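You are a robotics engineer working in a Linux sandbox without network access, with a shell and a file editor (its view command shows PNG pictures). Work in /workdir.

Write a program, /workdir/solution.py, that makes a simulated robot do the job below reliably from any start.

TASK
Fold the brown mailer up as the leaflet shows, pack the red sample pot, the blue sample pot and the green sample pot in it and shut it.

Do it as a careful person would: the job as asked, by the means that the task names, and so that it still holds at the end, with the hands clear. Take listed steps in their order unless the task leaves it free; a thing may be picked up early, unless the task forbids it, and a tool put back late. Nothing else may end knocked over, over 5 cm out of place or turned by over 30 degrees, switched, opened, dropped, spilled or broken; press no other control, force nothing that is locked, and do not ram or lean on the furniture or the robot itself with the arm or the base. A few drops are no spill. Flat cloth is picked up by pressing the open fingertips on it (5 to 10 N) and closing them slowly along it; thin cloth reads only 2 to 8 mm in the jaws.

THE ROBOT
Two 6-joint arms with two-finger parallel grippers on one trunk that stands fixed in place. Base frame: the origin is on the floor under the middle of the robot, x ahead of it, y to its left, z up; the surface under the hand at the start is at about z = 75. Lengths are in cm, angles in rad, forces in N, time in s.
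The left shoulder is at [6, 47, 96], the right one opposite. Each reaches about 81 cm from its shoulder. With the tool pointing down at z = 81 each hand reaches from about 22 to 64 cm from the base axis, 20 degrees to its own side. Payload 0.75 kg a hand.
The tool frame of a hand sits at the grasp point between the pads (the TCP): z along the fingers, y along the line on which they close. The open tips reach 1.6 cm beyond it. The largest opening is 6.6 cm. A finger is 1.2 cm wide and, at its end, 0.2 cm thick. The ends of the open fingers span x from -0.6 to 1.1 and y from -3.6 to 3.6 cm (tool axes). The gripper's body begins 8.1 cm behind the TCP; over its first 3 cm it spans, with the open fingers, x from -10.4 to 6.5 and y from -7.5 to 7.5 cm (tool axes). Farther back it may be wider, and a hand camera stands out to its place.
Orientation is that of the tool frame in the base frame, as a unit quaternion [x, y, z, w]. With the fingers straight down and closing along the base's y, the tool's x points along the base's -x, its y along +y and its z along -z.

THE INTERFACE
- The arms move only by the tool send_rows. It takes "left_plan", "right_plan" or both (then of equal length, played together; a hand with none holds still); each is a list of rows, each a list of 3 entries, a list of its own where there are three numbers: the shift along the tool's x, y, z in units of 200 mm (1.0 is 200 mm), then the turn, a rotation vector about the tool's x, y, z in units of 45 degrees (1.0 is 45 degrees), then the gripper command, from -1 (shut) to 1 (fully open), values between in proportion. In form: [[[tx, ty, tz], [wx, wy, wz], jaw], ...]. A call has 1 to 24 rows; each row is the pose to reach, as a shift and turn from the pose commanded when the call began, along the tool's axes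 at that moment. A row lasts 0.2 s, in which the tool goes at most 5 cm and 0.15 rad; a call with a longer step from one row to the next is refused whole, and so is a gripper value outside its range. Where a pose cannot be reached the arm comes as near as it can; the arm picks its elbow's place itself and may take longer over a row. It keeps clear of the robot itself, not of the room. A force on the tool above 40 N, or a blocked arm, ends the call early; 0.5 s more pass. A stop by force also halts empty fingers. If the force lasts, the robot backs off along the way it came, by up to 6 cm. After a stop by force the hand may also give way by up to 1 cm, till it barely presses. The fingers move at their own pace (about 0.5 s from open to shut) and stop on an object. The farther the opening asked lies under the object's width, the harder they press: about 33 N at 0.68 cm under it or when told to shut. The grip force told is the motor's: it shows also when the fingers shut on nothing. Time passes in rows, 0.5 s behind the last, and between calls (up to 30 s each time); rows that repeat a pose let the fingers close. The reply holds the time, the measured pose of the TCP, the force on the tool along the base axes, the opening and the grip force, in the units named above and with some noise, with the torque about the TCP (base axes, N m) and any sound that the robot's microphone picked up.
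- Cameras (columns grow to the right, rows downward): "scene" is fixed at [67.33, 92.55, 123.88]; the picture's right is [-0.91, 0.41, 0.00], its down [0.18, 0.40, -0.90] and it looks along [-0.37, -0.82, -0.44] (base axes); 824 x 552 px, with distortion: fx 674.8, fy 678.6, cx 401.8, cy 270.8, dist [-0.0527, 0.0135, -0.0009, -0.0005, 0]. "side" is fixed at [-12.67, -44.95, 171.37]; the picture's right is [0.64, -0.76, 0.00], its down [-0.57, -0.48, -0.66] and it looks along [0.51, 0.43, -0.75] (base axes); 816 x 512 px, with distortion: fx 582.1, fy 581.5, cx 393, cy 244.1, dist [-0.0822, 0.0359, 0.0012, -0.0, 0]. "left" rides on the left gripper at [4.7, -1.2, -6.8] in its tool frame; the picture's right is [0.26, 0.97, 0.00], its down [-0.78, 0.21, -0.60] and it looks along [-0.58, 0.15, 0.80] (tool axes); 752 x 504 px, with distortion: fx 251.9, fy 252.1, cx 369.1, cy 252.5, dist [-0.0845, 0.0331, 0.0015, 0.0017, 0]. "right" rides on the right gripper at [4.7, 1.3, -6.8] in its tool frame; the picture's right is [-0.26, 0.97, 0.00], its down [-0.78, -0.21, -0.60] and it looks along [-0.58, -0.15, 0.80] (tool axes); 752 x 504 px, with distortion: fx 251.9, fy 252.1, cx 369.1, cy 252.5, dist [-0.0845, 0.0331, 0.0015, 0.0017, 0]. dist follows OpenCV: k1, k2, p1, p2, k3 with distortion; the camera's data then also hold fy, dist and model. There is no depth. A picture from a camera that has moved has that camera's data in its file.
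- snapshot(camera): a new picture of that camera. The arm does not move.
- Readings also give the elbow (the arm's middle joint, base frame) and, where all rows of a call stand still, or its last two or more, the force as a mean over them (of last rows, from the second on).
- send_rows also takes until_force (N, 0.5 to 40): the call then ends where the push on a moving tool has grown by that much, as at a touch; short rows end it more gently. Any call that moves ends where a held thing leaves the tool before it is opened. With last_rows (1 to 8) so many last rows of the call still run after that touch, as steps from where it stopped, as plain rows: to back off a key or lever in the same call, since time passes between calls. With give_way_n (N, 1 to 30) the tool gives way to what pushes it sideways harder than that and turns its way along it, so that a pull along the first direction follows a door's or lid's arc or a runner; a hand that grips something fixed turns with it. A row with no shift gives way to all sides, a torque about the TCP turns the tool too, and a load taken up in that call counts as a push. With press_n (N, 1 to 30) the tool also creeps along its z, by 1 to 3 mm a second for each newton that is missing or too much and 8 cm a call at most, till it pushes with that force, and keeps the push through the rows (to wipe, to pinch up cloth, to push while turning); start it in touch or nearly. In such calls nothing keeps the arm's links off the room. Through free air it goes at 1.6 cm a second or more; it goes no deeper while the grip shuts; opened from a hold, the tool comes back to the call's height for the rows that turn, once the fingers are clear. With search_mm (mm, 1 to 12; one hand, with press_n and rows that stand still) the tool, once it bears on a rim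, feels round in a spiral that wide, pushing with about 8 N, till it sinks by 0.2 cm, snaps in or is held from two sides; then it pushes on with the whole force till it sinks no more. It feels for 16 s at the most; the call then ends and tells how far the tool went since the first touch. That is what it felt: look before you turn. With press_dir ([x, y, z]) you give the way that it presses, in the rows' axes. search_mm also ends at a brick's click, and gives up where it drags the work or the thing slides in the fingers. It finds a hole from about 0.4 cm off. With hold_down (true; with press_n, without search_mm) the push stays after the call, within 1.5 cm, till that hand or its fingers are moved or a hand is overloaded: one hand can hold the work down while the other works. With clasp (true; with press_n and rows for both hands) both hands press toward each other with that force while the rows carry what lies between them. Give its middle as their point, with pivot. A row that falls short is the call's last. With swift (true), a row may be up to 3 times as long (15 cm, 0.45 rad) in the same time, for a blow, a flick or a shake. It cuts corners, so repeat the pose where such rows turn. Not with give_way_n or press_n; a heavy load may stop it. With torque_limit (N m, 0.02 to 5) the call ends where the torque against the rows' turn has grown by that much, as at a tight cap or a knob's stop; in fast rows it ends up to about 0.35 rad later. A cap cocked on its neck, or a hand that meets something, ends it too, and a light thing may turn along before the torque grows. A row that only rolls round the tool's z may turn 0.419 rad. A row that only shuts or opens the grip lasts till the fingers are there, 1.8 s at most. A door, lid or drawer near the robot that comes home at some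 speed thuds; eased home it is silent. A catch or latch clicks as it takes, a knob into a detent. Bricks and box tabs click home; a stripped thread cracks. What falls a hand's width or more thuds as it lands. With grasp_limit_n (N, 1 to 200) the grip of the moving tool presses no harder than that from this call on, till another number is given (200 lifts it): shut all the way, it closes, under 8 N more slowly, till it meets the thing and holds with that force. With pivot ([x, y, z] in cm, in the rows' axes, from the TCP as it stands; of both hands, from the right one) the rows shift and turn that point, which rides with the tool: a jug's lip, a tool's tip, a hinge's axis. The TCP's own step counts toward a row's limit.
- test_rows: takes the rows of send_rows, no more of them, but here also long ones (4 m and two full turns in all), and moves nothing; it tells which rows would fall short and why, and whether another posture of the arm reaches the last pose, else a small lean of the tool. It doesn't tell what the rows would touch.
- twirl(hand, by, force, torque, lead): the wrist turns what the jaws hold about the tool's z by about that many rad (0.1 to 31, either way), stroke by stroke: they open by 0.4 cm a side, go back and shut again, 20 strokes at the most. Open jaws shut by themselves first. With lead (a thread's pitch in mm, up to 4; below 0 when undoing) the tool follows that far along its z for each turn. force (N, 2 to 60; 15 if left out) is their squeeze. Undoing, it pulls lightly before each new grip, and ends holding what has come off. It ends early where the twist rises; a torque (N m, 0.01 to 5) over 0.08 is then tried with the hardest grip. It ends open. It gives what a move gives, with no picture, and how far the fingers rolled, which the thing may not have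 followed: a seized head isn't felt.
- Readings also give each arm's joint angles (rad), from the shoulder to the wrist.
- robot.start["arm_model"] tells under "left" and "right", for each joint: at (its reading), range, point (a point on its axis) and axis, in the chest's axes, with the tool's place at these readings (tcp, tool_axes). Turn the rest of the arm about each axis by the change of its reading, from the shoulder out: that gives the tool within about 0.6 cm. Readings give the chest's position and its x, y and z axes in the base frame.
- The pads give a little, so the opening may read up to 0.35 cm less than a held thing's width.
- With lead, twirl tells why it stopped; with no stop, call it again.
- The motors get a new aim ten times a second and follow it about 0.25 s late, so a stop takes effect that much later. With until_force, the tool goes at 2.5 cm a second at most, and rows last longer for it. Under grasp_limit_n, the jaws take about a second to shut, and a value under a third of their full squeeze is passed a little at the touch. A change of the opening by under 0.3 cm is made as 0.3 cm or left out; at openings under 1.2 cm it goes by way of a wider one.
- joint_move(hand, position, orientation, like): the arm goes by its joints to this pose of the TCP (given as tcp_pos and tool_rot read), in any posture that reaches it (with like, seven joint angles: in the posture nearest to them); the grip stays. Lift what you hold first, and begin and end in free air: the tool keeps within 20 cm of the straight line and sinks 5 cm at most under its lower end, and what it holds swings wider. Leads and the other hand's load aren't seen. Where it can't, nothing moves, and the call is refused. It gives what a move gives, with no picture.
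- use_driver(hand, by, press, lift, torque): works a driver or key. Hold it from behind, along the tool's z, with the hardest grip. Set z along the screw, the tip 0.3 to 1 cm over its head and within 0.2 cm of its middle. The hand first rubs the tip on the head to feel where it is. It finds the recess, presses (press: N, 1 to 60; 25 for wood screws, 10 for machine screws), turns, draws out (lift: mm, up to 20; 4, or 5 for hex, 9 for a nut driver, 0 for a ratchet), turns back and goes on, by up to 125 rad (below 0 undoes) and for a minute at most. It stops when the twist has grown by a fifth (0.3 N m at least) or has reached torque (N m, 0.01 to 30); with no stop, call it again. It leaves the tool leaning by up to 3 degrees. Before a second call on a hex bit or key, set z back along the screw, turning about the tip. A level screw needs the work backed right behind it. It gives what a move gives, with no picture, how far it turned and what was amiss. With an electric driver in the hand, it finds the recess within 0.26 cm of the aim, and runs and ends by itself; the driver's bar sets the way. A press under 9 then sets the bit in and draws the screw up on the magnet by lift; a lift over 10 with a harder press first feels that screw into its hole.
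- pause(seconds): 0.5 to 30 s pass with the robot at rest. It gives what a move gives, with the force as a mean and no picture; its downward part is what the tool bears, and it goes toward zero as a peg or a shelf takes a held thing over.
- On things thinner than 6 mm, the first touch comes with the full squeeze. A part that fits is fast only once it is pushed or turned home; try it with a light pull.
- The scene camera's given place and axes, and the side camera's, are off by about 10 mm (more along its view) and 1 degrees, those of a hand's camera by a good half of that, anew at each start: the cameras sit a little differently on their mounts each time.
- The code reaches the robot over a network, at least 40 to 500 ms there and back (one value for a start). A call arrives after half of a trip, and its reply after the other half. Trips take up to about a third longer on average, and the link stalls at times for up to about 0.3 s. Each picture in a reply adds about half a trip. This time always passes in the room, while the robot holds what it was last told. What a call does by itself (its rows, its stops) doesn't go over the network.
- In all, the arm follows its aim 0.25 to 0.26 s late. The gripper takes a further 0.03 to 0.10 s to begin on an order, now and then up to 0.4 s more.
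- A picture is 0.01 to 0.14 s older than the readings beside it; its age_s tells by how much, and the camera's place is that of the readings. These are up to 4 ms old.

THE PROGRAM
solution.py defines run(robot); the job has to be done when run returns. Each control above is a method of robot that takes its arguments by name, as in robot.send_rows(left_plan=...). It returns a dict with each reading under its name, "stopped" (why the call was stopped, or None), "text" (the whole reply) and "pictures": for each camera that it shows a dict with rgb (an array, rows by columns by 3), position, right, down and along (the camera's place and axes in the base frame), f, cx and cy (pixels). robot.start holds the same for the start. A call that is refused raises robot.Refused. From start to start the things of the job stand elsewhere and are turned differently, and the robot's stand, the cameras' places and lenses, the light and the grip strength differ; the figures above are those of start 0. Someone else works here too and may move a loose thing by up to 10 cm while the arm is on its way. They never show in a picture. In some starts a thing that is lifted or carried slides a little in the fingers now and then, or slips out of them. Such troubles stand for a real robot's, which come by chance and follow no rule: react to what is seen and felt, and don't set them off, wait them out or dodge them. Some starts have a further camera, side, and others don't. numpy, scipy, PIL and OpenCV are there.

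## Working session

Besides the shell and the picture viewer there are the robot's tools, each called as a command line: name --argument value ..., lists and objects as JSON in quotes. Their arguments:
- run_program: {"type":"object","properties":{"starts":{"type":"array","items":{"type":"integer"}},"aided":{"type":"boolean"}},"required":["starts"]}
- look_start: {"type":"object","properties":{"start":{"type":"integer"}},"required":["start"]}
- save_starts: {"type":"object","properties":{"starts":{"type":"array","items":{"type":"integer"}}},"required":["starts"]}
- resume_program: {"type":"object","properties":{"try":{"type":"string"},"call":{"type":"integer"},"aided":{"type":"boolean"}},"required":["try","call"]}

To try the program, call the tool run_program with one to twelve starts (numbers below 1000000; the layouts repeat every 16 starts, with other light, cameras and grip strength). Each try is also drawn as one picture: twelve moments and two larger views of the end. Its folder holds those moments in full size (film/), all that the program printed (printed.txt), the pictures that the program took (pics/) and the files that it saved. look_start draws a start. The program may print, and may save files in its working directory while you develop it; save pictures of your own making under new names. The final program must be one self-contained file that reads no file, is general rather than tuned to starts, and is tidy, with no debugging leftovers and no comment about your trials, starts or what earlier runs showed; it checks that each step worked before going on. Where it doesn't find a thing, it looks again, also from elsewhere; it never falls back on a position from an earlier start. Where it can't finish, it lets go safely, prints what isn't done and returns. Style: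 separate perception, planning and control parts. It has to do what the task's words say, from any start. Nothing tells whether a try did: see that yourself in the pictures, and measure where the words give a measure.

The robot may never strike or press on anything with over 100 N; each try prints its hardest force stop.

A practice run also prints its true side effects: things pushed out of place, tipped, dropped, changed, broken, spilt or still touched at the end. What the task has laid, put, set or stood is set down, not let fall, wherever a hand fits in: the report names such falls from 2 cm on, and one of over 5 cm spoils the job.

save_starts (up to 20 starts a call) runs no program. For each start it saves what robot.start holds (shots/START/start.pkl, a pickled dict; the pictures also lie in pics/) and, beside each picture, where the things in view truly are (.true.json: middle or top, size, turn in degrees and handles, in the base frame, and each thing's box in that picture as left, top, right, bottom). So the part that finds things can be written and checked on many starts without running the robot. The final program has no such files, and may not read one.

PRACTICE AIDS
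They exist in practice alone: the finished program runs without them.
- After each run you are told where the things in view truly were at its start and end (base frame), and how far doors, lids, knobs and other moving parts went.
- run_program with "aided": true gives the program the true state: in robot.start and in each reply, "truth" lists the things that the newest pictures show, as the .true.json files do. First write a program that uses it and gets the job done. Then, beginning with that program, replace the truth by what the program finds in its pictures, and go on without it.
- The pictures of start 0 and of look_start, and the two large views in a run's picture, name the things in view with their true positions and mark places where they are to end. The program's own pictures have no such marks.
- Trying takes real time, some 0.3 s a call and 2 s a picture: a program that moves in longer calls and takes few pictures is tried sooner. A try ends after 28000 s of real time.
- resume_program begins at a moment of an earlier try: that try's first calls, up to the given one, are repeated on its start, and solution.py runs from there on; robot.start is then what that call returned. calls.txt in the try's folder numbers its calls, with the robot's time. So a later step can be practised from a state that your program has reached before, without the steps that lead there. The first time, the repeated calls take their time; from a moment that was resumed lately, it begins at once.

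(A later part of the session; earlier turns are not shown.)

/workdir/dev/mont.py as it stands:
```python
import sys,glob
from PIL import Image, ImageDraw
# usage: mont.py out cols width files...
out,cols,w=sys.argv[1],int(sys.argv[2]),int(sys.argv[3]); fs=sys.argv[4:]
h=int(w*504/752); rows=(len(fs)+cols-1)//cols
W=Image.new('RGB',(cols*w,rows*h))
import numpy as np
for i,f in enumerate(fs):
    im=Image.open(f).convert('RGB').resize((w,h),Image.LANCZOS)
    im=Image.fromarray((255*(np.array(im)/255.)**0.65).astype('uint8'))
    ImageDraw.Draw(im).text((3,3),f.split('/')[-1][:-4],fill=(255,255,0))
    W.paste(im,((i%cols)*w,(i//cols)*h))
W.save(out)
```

```bash
cd /workdir && ls && ls dev runs tmp
```

```text
dev
pics
runs
shots
solution.py
start0
tmp
dev:
__pycache__
box.py
ctl.py
lib.py
mont.py
plot.py
show.sh

runs:
002_start3
003_start3
004_start12
005_start12
005_start5
006_start12
007_start12
008_start12
009_start12
010_start12
011_start12
012_start12
013_start12
014_start12
015_start12
016_start12
017_start3
018_start3
019_start3
020_start3
021_start3
022_start3
023_start3
024_start3
025_start3
026_start3

tmp:
a.py
all_left.png
all_right.png
all_scene.png
all_side.png
lay.py
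leaf.png
lst.py
m.png
rect.py
rect2.py
sysid.py
sysid2.py
t1.py
```

```bash
cd /workdir && cat dev/lib.py dev/ctl.py
```

```text
import numpy as np, cv2, json
from scipy.spatial.transform import Rotation as Rot
np.set_printoptions(precision=2,suppress=True,linewidth=160)
def unit(v):
    v=np.asarray(v,float); return v/np.linalg.norm(v)
def pose(R,p):
    T=np.eye(4); T[:3,:3]=R; T[:3,3]=p; return T
def inv(T):
    return pose(T[:3,:3].T,-T[:3,:3].T@T[:3,3])
def app(T,P):
    return np.asarray(P,float)@T[:3,:3].T+T[:3,3]
def rotv(v): return Rot.from_rotvec(v).as_matrix()
def logr(R): return Rot.from_matrix(R).as_rotvec()
def rz(d): return rotv([0,0,np.radians(d)])
def rx(d): return rotv([np.radians(d),0,0])
def ry(d): return rotv([0,np.radians(d),0])
DOWN=np.diag([-1.,1,-1])
def frame(z,y):
    z=unit(z); y=np.asarray(y,float); y=unit(y-z*(y@z)); return np.c_[np.cross(y,z),y,z]
def lerp(A,B,t):
    return pose(A[:3,:3]@rotv(t*logr(A[:3,:3].T@B[:3,:3])),A[:3,3]+t*(B[:3,3]-A[:3,3]))
TIP=1.6
def tip_pose(R,p):
    return pose(R,np.asarray(p,float)-R[:,2]*TIP)
class Cam:
    def __init__(s,d):
        s.K=np.array([[d['f'],0,d['cx']],[0,d.get('fy',d['f']),d['cy']],[0,0,1.]]); s.dist=np.array(d.get('dist',[0]*5),float)
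        R=np.c_[d['right'],d['down'],d['along']]; U,_,V=np.linalg.svd(R)
        s.T=pose(U@V,d['position']); s.rgb=d.get('rgb')
    def proj(s,P,T=None):
        Q=app(inv(s.T if T is None else T),P); z=np.maximum(Q[...,2],1e-3); x=Q[...,0]/z; y=Q[...,1]/z
        k1,k2,p1,p2,k3=s.dist; r=x*x+y*y; f=1+k1*r+k2*r*r+k3*r**3
        return np.stack([s.K[0,0]*(x*f+2*p1*x*y+p2*(r+2*x*x))+s.K[0,2], s.K[1,1]*(y*f+p1*(r+2*y*y)+2*p2*x*y)+s.K[1,2]],-1)
    def rays(s,px,T=None):
        T=s.T if T is None else T
        n=cv2.undistortPointsIter(np.asarray(px,float).reshape(-1,1,2),s.K,s.dist,None,None,(3,50,1e-8)).reshape(-1,2)
        return np.c_[n,np.ones(len(n))]@T[:3,:3].T
    def plane(s,px,z,T=None):
        T=s.T if T is None else T
        d=s.rays(px,T); return T[:3,3]+d*((z-T[2,3])/d[:,2])[:,None]
def load(path):
    from PIL import Image
    d=json.load(open(path[:-4]+'.json')); d['rgb']=np.array(Image.open(path).convert('RGB')); return Cam(d)
HANDS=('left','right')
class Bot:
    def __init__(s,robot,cmd=None):
        s.robot=robot; s.last=robot.start; s.n=0
        s.cmd={h:s.meas(h) for h in HANDS}; s.jaw={h:s.last[h+'_grip_width']/3.3-1 for h in HANDS}
        s.truth={}; s.note(robot.start); s.log=[]
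    def note(s,r):
        for t in r.get('truth',[]) or []: s.truth[t['name'].replace('brown mailer ','')]=t
    def meas(s,h): return pose(Rot.from_quat(s.last[h+'_tool_rot']).as_matrix(),s.last[h+'_tcp_pos'])
    def tip(s,h): return app(s.meas(h),[0,0,TIP])
    def force(s,h): return np.array(s.last.get(h+'_mean force',s.last[h+'_contact_force']))
    def snap(s,c):
        r=s.robot.snapshot(camera=c); s.n+=1; s.note(r); return Cam(r['pictures'][c])
    def angles(s,*names):
        return {k:t['now'] for k,t in s.truth.items() if 'now' in t and (abs(t['now'])>0.25 or k in names)}
    def pause(s,t=0.5):
        s.last=s.robot.pause(seconds=t); s.n+=1; return s.last
    def rows(s,plans,jaws=None,**kw):
        """plans: hand -> list of absolute poses (<=24)"""
        a={}; cur={h:s.cmd[h] for h in plans}; out={h:[] for h in plans}
        for i in range(len(next(iter(plans.values())))):
            k=max(int(np.ceil(max(np.linalg.norm(plans[h][i][:3,3]-cur[h][:3,3])/4.8,np.linalg.norm(logr(cur[h][:3,:3].T@plans[h][i][:3,:3]))/0.145,0.01))) for h in plans)
            for h in plans: out[h]+=[lerp(cur[h],plans[h][i],(j+1)/k) for j in range(k)]; cur[h]=plans[h][i]
        plans=out
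        if len(next(iter(plans.values())))>24:
            r=s.rows({h:L[:24] for h,L in plans.items()},jaws,**kw)
            return r if r['stopped'] else s.rows({h:L[24:] for h,L in plans.items()},jaws,**kw)
        for h,L in plans.items():
            Ci=inv(s.cmd[h]); rows=[]
            for i,T in enumerate(L):
                D=Ci@T; j=(jaws or {}).get(h,s.jaw[h]); j=j[i] if np.ndim(j) else j
                rows.append([(D[:3,3]/20).tolist(),(logr(D[:3,:3])/(np.pi/4)).tolist(),float(j)])
            a[h+'_plan']=rows
        r=s.robot.send_rows(**a,**kw); s.last=r; s.n+=1
        for h,L in plans.items():
            s.jaw[h]=a[h+'_plan'][-1][2]
            if 'now the measured one' in r['text']: s.cmd[h]=s.meas(h)
            elif r['stopped']:
                pts=[s.cmd[h]]+list(L); m=s.meas(h); best=None
                import re
                g=re.search(r'row (\d+)',r['stopped']); k=int(g.group(1)) if g else len(L)
                for i in range(k):
                    A,B=pts[i],pts[i+1]; d=B[:3,3]-A[:3,3]; t=np.clip((m[:3,3]-A[:3,3])@d/max(d@d,1e-9),0,1)
                    e=np.linalg.norm(A[:3,3]+t*d-m[:3,3])
                    if best is None or e<=best[0]: best=(e,lerp(A,B,t))
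                s.cmd[h]=best[1]
            else: s.cmd[h]=L[-1]
        if r['stopped']: print('  stopped:',r['stopped'])
        extra=[l for l in r['text'].split('\n') if not l.startswith(('left_','right_','chest','time_s','left joints','right joints','stopped','stops so far'))]
        if extra: print('  text:',extra)
        s.log.append(({h:s.cmd[h].copy() for h in HANDS},{k:v for k,v in r.items() if k not in('truth','pictures')}))
        return r
    def path(s,ways,step=2.5,turn=0.12,jaws=None,hold=0,**kw):
        """ways: hand -> list of waypoints (equal count)"""
        n=len(next(iter(ways.values()))); cur={h:s.cmd[h] for h in ways}; out={h:[] for h in ways}
        for i in range(n):
            k=max(1,*[int(np.ceil(max(np.linalg.norm(ways[h][i][:3,3]-cur[h][:3,3])/step,np.linalg.norm(logr(cur[h][:3,:3].T@ways[h][i][:3,:3]))/turn))) for h in ways])
            for h in ways:
                out[h]+=[lerp(cur[h],ways[h][i],(j+1)/k) for j in range(k)]; cur[h]=ways[h][i]
        for h in ways: out[h]+=[cur[h]]*hold
        N=len(next(iter(out.values())))
        for i in range(0,N,24):
            r=s.rows({h:out[h][i:i+24] for h in ways},jaws,**kw)
            if r['stopped']: break
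        return r
    def go(s,h,T,jaw=None,**kw):
        return s.path({h:T if isinstance(T,list) else [T]},jaws=None if jaw is None else {h:jaw},**kw)
    def shift(s,h,d,**kw):
        T=s.cmd[h].copy(); T[:3,3]+=d; return s.go(h,T,**kw)
    def settle(s,h,T,n=3,tol=0.15):
        for i in range(n):
            m=s.meas(h); e=T[:3,3]-m[:3,3]; w=logr(T[:3,:3]@m[:3,:3].T)
            if np.linalg.norm(e)<tol: break
            C=s.cmd[h]; s.go(h,pose(rotv(w*0.7)@C[:3,:3],C[:3,3]+e),hold=1)
    def say(s,tag,*hands):
        for h in hands or HANDS:
            print(f"[{s.n}] {tag} {h} t={s.last['time_s']} tip",s.tip(h),'cmd-meas',s.cmd[h][:3,3]-s.meas(h)[:3,3],'rot',np.degrees(logr(s.cmd[h][:3,:3]@s.meas(h)[:3,:3].T)),'F',s.force(h),'w',s.last[h+'_grip_width'])
def skew(a): return np.array([[0,-a[2],a[1]],[a[2],0,-a[0]],[-a[1],a[0],0]])
def _rz(a): c,s=np.cos(a),np.sin(a); return np.array([[c,-s,0],[s,c,0],[0,0,1.]])
def _ry(a): c,s=np.cos(a),np.sin(a); return np.array([[c,0,s],[0,1.,0],[-s,0,c]])
class Unreachable(Exception): pass
class Arm:
    J=[0,1,3,4,5,6]; UP=np.array([5.955,0,30.0]); FORE=30.0; HAND=19.97
    def __init__(s,start,h):
        m=start['arm_model'][h]; s.S=np.array(m['point'][1])+[0,0,96.]; s.sg=m['axis'][0][2]
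        s.q0=np.array(m['at'])[s.J]; s.rng=np.array(m['range'])[s.J]
    def fk(s,q,full=False):
        R0=_rz(s.sg*q[0]); R1=R0@_ry(q[1]); E=s.S+R1@s.UP; R2=R1@_ry(q[2]); W=E+R2[:,2]*s.FORE
        R3=R2@_rz(s.sg*q[3]); R4=R3@_ry(q[4]); R5=R4@_rz(s.sg*q[5]); T=pose(R5,W+R5[:,2]*s.HAND)
        if not full: return T
        return T,np.array([s.S,s.S,E,W,W,W]),np.array([s.sg*R0[:,2],R0[:,1],R1[:,1],s.sg*R2[:,2],R3[:,1],s.sg*R4[:,2]])
    def solve(s,T):
        d=T[:3,3]-T[:3,2]*s.HAND-s.S; yaw=np.arctan2(d[1],d[0]); L=np.linalg.norm(d); a=np.linalg.norm(s.UP); off=np.arctan2(s.UP[0],s.UP[2])
        c=(L*L-a*a-s.FORE**2)/(2*a*s.FORE)
        if abs(c)>=1: return []
        e=np.arccos(c); q1=np.arctan2(np.hypot(d[0],d[1]),d[2])-np.arctan2(s.FORE*np.sin(e),a+s.FORE*c)-off; q2=e+off
        W=(_rz(yaw)@_ry(q1+q2)).T@T[:3,:3]; out=[]
        for k in (1,-1):
            q=np.array([s.sg*yaw,q1,q2,s.sg*np.arctan2(k*W[1,2],k*W[0,2]),k*np.arccos(np.clip(W[2,2],-1,1)),s.sg*np.arctan2(k*W[2,1],-k*W[2,0])])
            if np.all(q>s.rng[:,0]+0.03) and np.all(q<s.rng[:,1]-0.03): out.append(q)
        return out
    def ik(s,T,q,n=0):
        c=s.solve(T)
        if not c: raise Unreachable(str(T[:3,3]))
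        return min(c,key=lambda x:np.abs(x-q).sum()),0
def tilt(az,t,roll=0):
    """tool leaning t degrees from straight down, pointing toward azimuth az; roll 0: closing line level, real camera underneath"""
    return rz(az)@ry(-t)@DOWN@rz(roll)
def mframe(b):
    t=b.truth['brown mailer']; return pose(rz(t['yaw']+90),[*t['centre'][:2],75.0])
def report(b,tag,*cams):
    for c in cams or ['scene']: b.snap(c)
    t=b.truth['brown mailer']; print(f'[{b.n}] {tag}: mailer',t['centre'],t['yaw']+90,t['tilt'],b.angles())

import sys,pickle
def quiet():
    sys.stdout=open('log.txt','w',buffering=1)
from lib import *
import re
KQ=np.array([43,265,227,10,37,10.4]); PLAY=np.array([2.5,16,6.5,2.5,3,2.5])*1e-3
class Hand:
    def __init__(s,start,h):
        s.h=h; s.arm=Arm(start,h); m=pose(Rot.from_quat(start[h+'_tool_rot']).as_matrix(),start[h+'_tcp_pos'])
        s.q=s.arm.ik(m,np.array(start[h+'_joint angles'])[Arm.J])[0]; s.aim=m; s.cmd=m; s.dir=np.zeros(6); s.bias=np.zeros(6); s.push=np.zeros(3); s.jaw=start[h+'_grip_width']/3.3-1
    def step(s,T,push,q=None):
        if q is None: q,e=s.arm.ik(T,s.q)
        if np.abs(q-s.q).max()>0.6: raise Unreachable(f'jump {s.h} {s.q} {q}')
        F,P,A=s.arm.fk(q,True); u=q+np.cross(A,app(F,getattr(s,'point',[0,0,TIP]))-P)@push/100/KQ
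        s.dir=np.clip(s.dir+(u-getattr(s,'u',s.q))/0.002,-1,1); s.q=q; s.u=u; s.aim=T; s.push=np.array(push,float)
        return s.arm.fk(u+PLAY*s.dir+s.bias)
class Bot2(Bot):
    def __init__(s,robot):
        Bot.__init__(s,robot); s.H={h:Hand(robot.start,h) for h in HANDS}
    def aim(s,h): return s.H[h].aim
    def move(s,ways,step=2.0,turn=0.1,jaws=None,push=None,hold=1,**kw):
        n=len(next(iter(ways.values()))); cur={h:s.H[h].aim for h in ways}; out={h:[] for h in ways}
        for i in range(n):
            k=max(1,*[int(np.ceil(max(np.linalg.norm(ways[h][i][:3,3]-cur[h][:3,3])/step,np.linalg.norm(logr(cur[h][:3,:3].T@ways[h][i][:3,:3]))/turn))) for h in ways])
            for h in ways:
                out[h]+=[lerp(cur[h],ways[h][i],(j+1)/k) for j in range(k)]; cur[h]=ways[h][i]
        for h in ways:
            H=s.H[h]; p0=H.push; p1=np.array((push or {}).get(h,p0),float); N=len(out[h])
            out[h]=[H.step(T,p0+(p1-p0)*(i+1)/N) for i,T in enumerate(out[h])]; out[h]+=[out[h][-1]]*hold
        N=len(next(iter(out.values())))
        for i in range(0,N,24):
            r=s.rows({h:out[h][i:i+24] for h in ways},jaws,**kw)
            if r['stopped'] or 'out of reach' in r['text']:
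                for h in ways: s.resync(h)
                break
        return r
    def travel(s,h,T,jaw=None,like=None):
        H=s.H[h]; q0=H.q; q1=H.arm.ik(T,q0 if like is None else like)[0]; n=2
        while True:
            Q=[q0+(q1-q0)*t for t in np.linspace(0,1,n+1)]; Ts=[H.arm.fk(q) for q in Q]
            if all(np.linalg.norm(a[:3,3]-b[:3,3])<3.5 and np.linalg.norm(logr(a[:3,:3].T@b[:3,:3]))<0.12 for a,b in zip(Ts,Ts[1:])) and np.abs(q1-q0).max()/n<0.15: break
            n+=1
        low=min(app(t,[0,0,TIP])[2] for t in Ts); lift=max(0,min(Ts[0][2,3],Ts[-1][2,3])-1.6-low)
        if lift>1: print('  travel dips',lift)
        L=[H.step(t,np.zeros(3),q) for t,q in zip(Ts[1:],Q[1:])]; L.append(L[-1])
        for i in range(0,len(L),24):
            r=s.rows({h:L[i:i+24]},None if jaw is None else {h:jaw})
            if r['stopped'] or 'out of reach' in r['text']: raise Unreachable(r['text'][-200:])
        qm=np.array(s.last[h+'_joint angles'])[Arm.J]
        if np.abs(qm-q1).max()>0.1: print('  posture differs',qm,q1); H.q=H.u=H.arm.ik(T,qm)[0]
        print('  travel',h,q1)
    def resync(s,h):
        H=s.H[h]; H.aim=s.meas(h); H.q=H.arm.ik(H.aim,np.array(s.last[h+'_joint angles'])[Arm.J])[0]; H.push=np.zeros(3); H.u=H.q
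        if 'out of reach' in s.last['text']: s.cmd[h]=s.meas(h)
    def to(s,h,T,jaw=None,push=None,**kw):
        return s.move({h:T if isinstance(T,list) else [T]},jaws=None if jaw is None else {h:jaw},push=None if push is None else {h:push},**kw)
    def by(s,h,d,**kw):
        T=s.aim(h).copy(); T[:3,3]+=d; return s.to(h,T,**kw)
    def trim(s,h):
        H=s.H[h]; e=H.q-H.arm.ik(s.meas(h),H.q)[0]; H.bias=H.bias+e
    def pt(s,h): return app(s.meas(h),getattr(s.H[h],'point',[0,0,TIP]))
    def apt(s,h): return app(s.aim(h),getattr(s.H[h],'point',[0,0,TIP]))
    def at(s,h,R,p): return pose(R,np.asarray(p,float)-R@getattr(s.H[h],'point',[0,0,TIP]))
    def say(s,tag,*hands):
        for h in hands or HANDS:
            print(f"[{s.n}] {tag} {h[0]} t={s.last['time_s']} pt",s.pt(h),'aim-meas',s.apt(h)-s.pt(h),'F',s.force(h).round(1),'w',s.last[h+'_grip_width'])
    def touch(s,h,floor,push=5,rate=0.3):
        """lower until the tip stops; then press"""
        s.trim(h); s.by(h,[0,0,floor-0.3-s.apt(h)[2]],step=rate)
        for i in range(4):
            gap=s.pt(h)[2]-s.apt(h)[2]
            if gap>0.25: break
            s.by(h,[0,0,-0.4])
        s.by(h,[0,0,gap],push=[0,0,-push],hold=2); return s.pt(h)[2]
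    def save(s,name='state.pkl'):
        pickle.dump((s.n,s.cmd,s.jaw,s.H,s.truth),open(name,'wb'))
    def restore(s,path):
        s.n,s.cmd,s.jaw,s.H,s.truth=pickle.load(open(path,'rb'))
def resumed(robot,path):
    b=Bot2.__new__(Bot2); b.robot=robot; b.last=robot.start; b.log=[]; b.restore(path)
    for h in HANDS: b.H[h].arm=Arm(pickle.load(open('/workdir/shots/0/start.pkl','rb')),h)
    return b

Z=np.array([0,0,1.])
def felt(s,h):
    H=s.H[h]; qm=np.array(s.last[h+'_joint angles'])[Arm.J]; qc=H.arm.ik(s.cmd[h],qm)[0]
    F,P,A=H.arm.fk(qm,True); J=np.cross(A,app(F,getattr(H,'point',[0,0,TIP]))-P)/100
    tau=KQ*(qc-qm-PLAY*H.dir-H.bias); w=1/(KQ*PLAY*0.7+0.04)
    return np.linalg.lstsq(J*w[:,None],tau*w,rcond=None)[0]
Bot2.felt=felt
def say(s,tag,*hands):
    for h in hands or HANDS:
        M=getattr(s,'M',np.eye(4)); R=M[:3,:3].T
        print(f"[{s.n}] {tag} {h[0]} t={s.last['time_s']:.0f} pt",app(inv(M),s.pt(h)),'err',R@(s.apt(h)-s.pt(h)),'felt',(R@s.felt(h)).round(1),'w',s.last[h+'_grip_width'])
Bot2.say=say
def balls(w):
    B=[]
    for sg in (1,-1):
        for d in (0.4,1.2,2.2,3.4,4.8,6.3,7.8):
            t=0.1+min(d,6.8)*0.17; xw=0.6+min(d,6.8)*0.35
            for x in ((0,) if d<1 else (-(xw-t),xw-t) if d<3 else (-(xw-t),0,xw-t)): B.append([x,sg*(w/2+t),TIP-d,max(t,0.35)])
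    for y in np.linspace(-6,6,7):
        for x in (-1.6,1.6): B.append([x,y,-9.6,1.7])
    B+=[[4.6,y,z,2.1] for y in(-1.2,1.2) for z in (-8.2,-10)]+[[-8,y,z,2.5] for y in(-1,1) for z in(-12.8,-14.5)]+[[-4.5,0,-13,2]]+[[0,0,z,3.6] for z in(-13,-16.5,-20)]
    return np.array(B)
def spheres(H,T,w):
    B=balls(w); q=H.arm.ik(T,H.q)[0]; _,P,_=H.arm.fk(q,True)
    A=np.array([[*(P[3]+(P[2]-P[3])*t),3.2] for t in np.linspace(0.12,1,8)])
    return np.vstack([np.c_[app(T,B[:,:3]),B[:,3]],A])
def clear(s,h,Ts,w=None,tag=''):
    o='left' if h=='right' else 'right'; w=(s.jaw[h]+1)*3.3 if w is None else w
    O=spheres(s.H[o],s.H[o].aim,(s.jaw[o]+1)*3.3); out=[]
    for T in Ts:
        S=spheres(s.H[h],T,w); big=S[S[:,3]>1]
        out.append([(np.linalg.norm(S[:,None,:3]-O[None,:,:3],axis=2)-S[:,None,3]-O[None,:,3]).min(),(big[:,2]-big[:,3]-75).min(),(np.hypot(np.maximum(S[:,0]-18,0),np.maximum(S[:,2]-83.3,0))-S[:,3]).min()])
    m=np.min(out,0); print('  clear',tag,'other/table/platform',m); return m
Bot2.clear=clear
def ori(b,az,t,roll=0): return b.M[:3,:3]@tilt(az,t,roll)
def P(b,*p): return app(b.M,p)
def low_finger(b,h,R,w=6.6):
    b.H[h].point=np.array([0,-np.sign(R[2,1])*w/2,TIP])
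def hold(b,h,uv,az,t,N,z=0.3,jaw=1,roll=0,far=True):
    R=ori(b,az,t,roll); b.H[h].point=np.array([0.6*(1 if roll==0 else -1)*(t>5),0,TIP])
    b.clear(h,[b.at(h,R,P(b,*uv,z))],(jaw+1)*3.3,'hold')
    if far: b.travel(h,b.at(h,R,P(b,*uv,z+5)),jaw=jaw)
    b.to(h,b.at(h,R,P(b,*uv,z+1.2)),jaw=jaw,push=[0,0,0]); b.touch(h,75+z,N); b.say('hold',h)
def rep(b,tag,*cams):
    for c in cams or ['scene']: b.snap(c)
    t=b.truth['brown mailer']; a={k.replace('left ','L').replace('right ','R').replace(' wall',''):v for k,v in b.angles().items() if abs(v)>1.4}
    print(f'[{b.n}] {tag}: mailer',t['centre'],t['yaw']+90,t['tilt'],a); b.M=mframe(b)
```

```bash
cd /workdir && cat dev/box.py; cat tmp/t1.py; cat dev/show.sh
```

```text
from ctl import *
def mirror(P): return [(u,-v) for u,v in P][::-1]
def rect(u0,u1,v0,v1): return [(u0,v0),(u1,v0),(u1,v1),(u0,v1)]
EAR=[(6.2,9.0),(12.0,9.0),(12.0,11.5),(10.3,14.3),(6.2,14.3)]
WING=[(12.5,8.25),(23.5,8.25),(21.3,13.6),(19,13.6),(16.5,12.8),(14.3,11.2),(13,9.5)]
# name: parent, hinge point, outward direction, outline
PAN={'base':(None,(0,0),(1,0),rect(-5.9,5.9,-9.3,9.3)),
 'front':('base',(-5.9,0),(-1,0),rect(-12.2,-5.9,-9,9)),
 'back':('base',(5.9,0),(1,0),rect(5.9,12.2,-9,9)),
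 'lid':('back',(12.2,0),(1,0),rect(12.2,23.65,-8.25,8.25)),
 'tuck':('lid',(23.65,0),(1,0),[(23.65,-8),(27,-8),(28.6,-7.2),(29.2,-5.8),(29.2,5.8),(28.6,7.2),(27,8),(23.65,8)])}
for s,n in((1,'L'),(-1,'R')):
    f=(lambda P:P) if s>0 else mirror
    PAN[n+'bear']=('back',(0,9*s),(0,s),f(EAR)); PAN[n+'fear']=('front',(0,9*s),(0,s),f([(-u,v) for u,v in EAR][::-1]))
    PAN[n+'wing']=('lid',(0,8.25*s),(0,s),f(WING))
    PAN[n+'out']=('base',(0,9.3*s),(0,s),f(rect(-5.9,5.9,9.3,15.6))); PAN[n+'top']=(n+'out',(0,15.6*s),(0,s),f(rect(-5.6,5.6,15.6,16.3)))
    PAN[n+'in']=(n+'top',(0,16.3*s),(0,s),f(rect(-5.6,5.6,16.3,22.4)))
TRUE={'front':'front wall','back':'back wall','lid':'lid','tuck':'tuck flap'}
for n,w in(('L','left'),('R','right')):
    TRUE.update({n+'bear':w+' back ear',n+'fear':w+' front ear',n+'wing':w+' lid wing',n+'out':w+' outer wall',n+'top':w+' wall top',n+'in':w+' inner wall'})
def frames(A,M=np.eye(4)):
    """pose of each panel: flat (u,v,w) -> world; w=0 is the card's middle"""
    F={'base':M@pose(np.eye(3),[0,0,0.15])}
    for k,(p,h,d,_) in PAN.items():
        if p is None: continue
        R=rotv(np.radians(A.get(k,0))*np.array([d[1],-d[0],0.])); c=np.array([*h,0.]); F[k]=F[p]@pose(R,c-R@c)
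    return F
def pdist(poly,Q):
    P=np.array(poly,float); E=np.roll(P,-1,0)-P; D=Q[:,None,:2]-P[None]
    t=np.clip((D*E).sum(2)/(E*E).sum(1),0,1); d=np.linalg.norm(D-t[...,None]*E,axis=2).min(1)
    cr=E[None,:,0]*D[...,1]-E[None,:,1]*D[...,0]; d[(cr>=0).all(1)|(cr<=0).all(1)]=0
    return np.hypot(d,Q[:,2])
def gaps(F,S,skip=()):
    return {k:(pdist(PAN[k][3],app(inv(F[k]),S[:,:3]))-S[:,3]-0.15).min() for k in F if k not in skip}
def truth_angles(b): return {k:b.truth[v]['now'] for k,v in TRUE.items() if v in b.truth}
def ear_pose(M,end,side,th,e,gam,a=2.5,d0=1.5,cam=-1):
    th,e,gam=np.radians([th,e,gam]); r=np.array([end*np.cos(th),0,np.sin(th)]); n=np.array([-end*np.sin(th),0,np.cos(th)]); v=np.array([0,side,0.])
    d=np.cos(e)*v+np.sin(e)*n; z=-(np.cos(gam)*d+np.sin(gam)*r); x=cam*(np.cos(gam)*r-np.sin(gam)*d)
    return M@tip_pose(np.c_[x,np.cross(z,x),z],np.array([5.9*end,9*side,0.15])+a*r+d0*d)
_ST=pickle.load(open('/workdir/shots/0/start.pkl','rb'))
def check(h,M,items,q=None,skip=(),show=True):
    """items: (tag, pose, width, angles)"""
    H=Hand(_ST,h); H.q=H.q if q is None else q; worst=99
    for tag,T,w,A in items:
        try: q1=H.arm.ik(T,H.q)[0]
        except Unreachable: print(tag,'unreachable'); continue
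        dq=np.abs(q1-H.q).max(); H.q=q1; S=spheres(H,T,w); big=S[S[:,3]>1]
        g=gaps(frames(A,M),S,skip); near={k:round(v,1) for k,v in g.items() if v<1.0}
        print(tag,'q',q1,'dq %.2f'%dq,'table %.1f plat %.1f'%((big[:,2]-big[:,3]-75).min(),(np.hypot(np.maximum(S[:,0]-18,0),np.maximum(S[:,2]-83.3,0))-S[:,3]).min()),{k:float(v) for k,v in near.items()})
def flip(q): return np.array([q[0],q[1],q[2],q[3]-np.pi*np.sign(q[3]),-q[4],q[5]-np.pi*np.sign(q[5])])
def jump(b,h,T,q):
    H=b.H[h]; q=H.arm.ik(T,q)[0]
    r=b.robot.joint_move(hand=h,position=T[:3,3].tolist(),orientation=Rot.from_matrix(T[:3,:3]).as_quat().tolist(),like=[float(x) for x in np.insert(q,2,0)])
    b.last=r; b.n+=1; b.cmd[h]=T; H.aim=T; H.dir=np.sign(q-H.q); H.q=H.u=q; H.push=np.zeros(3)
    print('  jump',q,np.array(r[h+'_joint angles'])[Arm.J],r['stopped'],r['time_s'])
def J(w): return w/3.3-1
def sh(T,d): return pose(T[:3,:3],T[:3,3]+d)
def rep(b,tag,*cams,keep=False):
    for c in cams or ['scene']: b.snap(c)
    t=b.truth['brown mailer']; a={k:v for k,v in truth_angles(b).items() if abs(v)>1.4}
    print(f'[{b.n}] {tag}: mailer',t['centre'],t['yaw']+90,t['tilt'],' '.join(f'{k}={v:.0f}' for k,v in a.items()))
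    if not keep: b.M=mframe(b)
def cs(a): return np.cos(np.radians(a)),np.sin(np.radians(a))
def flift(b,h,uv,az,L,amax,t=10,t1=None,far=True,like=None,look=(),inn=2.0,radial=1.0):
    """friction-lift the edge at uv (mailer frame) pushing toward azimuth az; L: distance to the hinge"""
    R=ori(b,az,t,-90); low_finger(b,h,R); V=-b.M[:3,:3]@np.array([*cs(az),0]); p=P(b,*uv,0)+V*0.8
    if far: b.travel(h,b.at(h,R,p+Z*4),jaw=1,like=like)
    b.to(h,b.at(h,R,p+Z*1.0),jaw=1); b.touch(h,75,0.5); b.say('touch',h)
    b.by(h,-V*inn,step=0.2); b.say('in',h); C=b.apt(h)-V*L; e0=b.apt(h)-b.pt(h)
    C0=b.pt(h)-V*L
    def T(a):
        c,s=cs(a); k=np.clip((a-30)/30,0,1); tt=t if t1 is None else t+(t1-t)*np.clip((a-60)/(amax-60),0,1)
        return b.at(h,ori(b,az,tt,-90),C*(1-k)+C0*k+(V*c+Z*s)*(L-0.5*np.clip((a-60)/30,0,1)))
    for a0 in range(0,amax,35):
        a1=min(a0+35,amax); c,s=cs(a1)
        b.to(h,[T(a) for a in np.linspace(a0,a1,8)[1:]],step=0.4,push=-(V*c+Z*s)*radial+(Z*c-V*s)*1.5); b.say(f'lift {a1}',h)
        if look: rep(b,'lift',*look,keep=True)
    return T
def follow(b,h,items,hold=1,**kw):
    """items: (pose,width,push) one per row"""
    H=b.H[h]; L=[H.step(T,np.asarray(f,float)) for T,w,f in items]; W=[J(w) for T,w,f in items]; L+=[L[-1]]*hold; W+=[W[-1]]*hold
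    for i in range(0,len(L),24):
        r=b.rows({h:L[i:i+24]},{h:W[i:i+24]},**kw)
        if r['stopped'] or 'out of reach' in r['text']: b.resync(h); break
def press(b,h,N):
    for i in range(3):
        H=b.H[h]; f=b.felt(h); print('  press',h,'felt',f,'read',b.force(h),'pt',b.pt(h),'push',H.push)
        if abs(f[2]+N)<2.5: break
        m=b.meas(h); T=b.at(h,b.aim(h)[:3,:3],b.pt(h)); b.to(h,T,push=[0,0,-N],hold=2)
def at(R,point,p): return pose(R,np.asarray(p,float)-R@np.asarray(point,float))
def crease(a,L): return 0.022*L*np.radians(min(a,0.4*a+7.2))
def Mp(x,y,h): return pose(rz(h),[x,y,75.])
def pinch_item(M,H,a,n,R,e,r,Lc,g=None):
    """hinge point H, flat direction a, fold side n (mailer frame); R tool orientation (mailer frame) with y along +-n"""
    c,s=cs(e); g=np.interp(e,[100,120],[1.0,0.3]) if g is None else g
    off=r*s+np.interp(e,[70,110],[-0.35,0.2]); w=max(1.4,off+g); f=crease(max(e,0),Lc)/r*100
    p=H+a*r*c+n*(off-w/2)
    return M@tip_pose(R,p),w,M[:3,:3]@(-a*f*s+n*f*max(c,0))
def ear_item(M,end,side,e,t=60,z=2.6,yaw=0):
    return pinch_item(M,np.array([5.9*end,9*side,z]),np.array([0,side,0.]),np.array([-end,0,0.]),tilt(-90*side+yaw,t),e,4.0,6)
def wall_grip(M,side,v=3.5,t=25,z=2.8,roll=180):
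    return M@tip_pose(tilt(-90*side,t,roll),[-5.9,v*side,z])
def strip_pt(side,a1,ph,r,u=0.):
    d=lambda a: np.array([0,side*cs(a)[0],cs(a)[1]]); n=lambda a: d(a+90)
    return np.array([u,9.3*side,0.15])+6.3*d(a1)+0.7*d((a1+ph)/2)+r*d(ph)-0.15*n(ph),n(ph)
def raise_item(M,side,a1,ph,u=-2.5,t=56):
    p,n=strip_pt(side,a1,ph,4.6,u); p=p-n*np.interp(ph,[0,60],[1.8,0.3]); p[2]=max(p[2],0.9)
    return M@tip_pose(tilt(-90*side,t),p),0.0,M[:3,:3]@n*crease(a1,12)/0.105
def roll_item(M,side,a1,ph,r=4.0,lean=30,u=0.3,down=0):
    p,n=strip_pt(side,a1,ph,r,u); p=p-n*np.interp(ph,[80,120,180],[0.8,0.2,0]); s=9.3-p[1]*side
    w=max(1.4 if ph<200 else 0,s+np.interp(ph,[180,215],[0.9,0.25])); p[1]+=side*w/2
    f=n*np.interp(ph,[80,130,180,200],[0,1.8,3,3.5]) if ph<=200 else -Z*3.5
    return M@tip_pose(tilt(0,lean),p),w,M[:3,:3]@f-Z*down
def sang(n,a1,ph): return {n+'out':a1,n+'top':(ph-a1)/2,n+'in':(ph-a1)/2}
def pair(h,T,w,h2,T2,w2):
    A=spheres(Hand(_ST,h),T,w); B=spheres(Hand(_ST,h2),T2,w2)
    return (np.linalg.norm(A[:,None,:3]-B[None,:,:3],axis=2)-A[:,None,3]-B[None,:,3]).min()
import sys; sys.path.insert(0,'/workdir/dev')
from box import *
A={'back':85,'front':88,'Lbear':82,'Lfear':80}
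M=Mp(44.7,20.6,-9); print('left front ear')
check('left',M,[(e,*ear_item(M,-1,1,e)[:2],{**A,'Lfear':e}) for e in (-20,30,90,135)],skip=('Lfear',))
W3=Mp(34,26.5,-25); W4=Mp(34,17.3,15)
print('grip'); 
for m in (M,W3,W4): check('left',m,[(0,wall_grip(m,1),0.3,A)],skip=('front',))
for end,n in ((1,'Rbear'),(-1,'Rfear')):
    print(n); check('right',W3,[(e,*ear_item(W3,end,-1,e,t=62)[:2],{**A,n:e}) for e in (-35,0,45,90,120,135)],skip=(n,))
A.update(Rbear=85,Rfear=85)
print('raise'); check('right',W3,[((a,p),*raise_item(W3,-1,a,p)[:2],{**A,**sang('R',a,p)}) for a,p in ((0,0),(20,30),(45,65),(70,100),(90,130))])
print('roll'); K=((54,78),(70,100),(90,130),(90,160),(90,180),(90,210),(90,240),(90,268))
check('right',W4,[((a,p),*roll_item(W4,-1,a,p)[:2],{**A,**sang('R',a,p)}) for a,p in K])
print([round(pair('right',*roll_item(W4,-1,a,p)[:2],'left',wall_grip(W4,1),0.3),1) for a,p in K])
#!/bin/bash
# show.sh [n pictures] [cols] [width]
cd /workdir; R=$(ls -dt runs/* | sort | tail -1); echo $R; cat $R/log.txt; grep -A12 Traceback $R/printed.txt; python3 dev/mont.py tmp/m.png ${2:-3} ${3:-520} $(ls $R/pics/*.png | grep -v 000_ | tail -${1:-6}) 2>/dev/null
```

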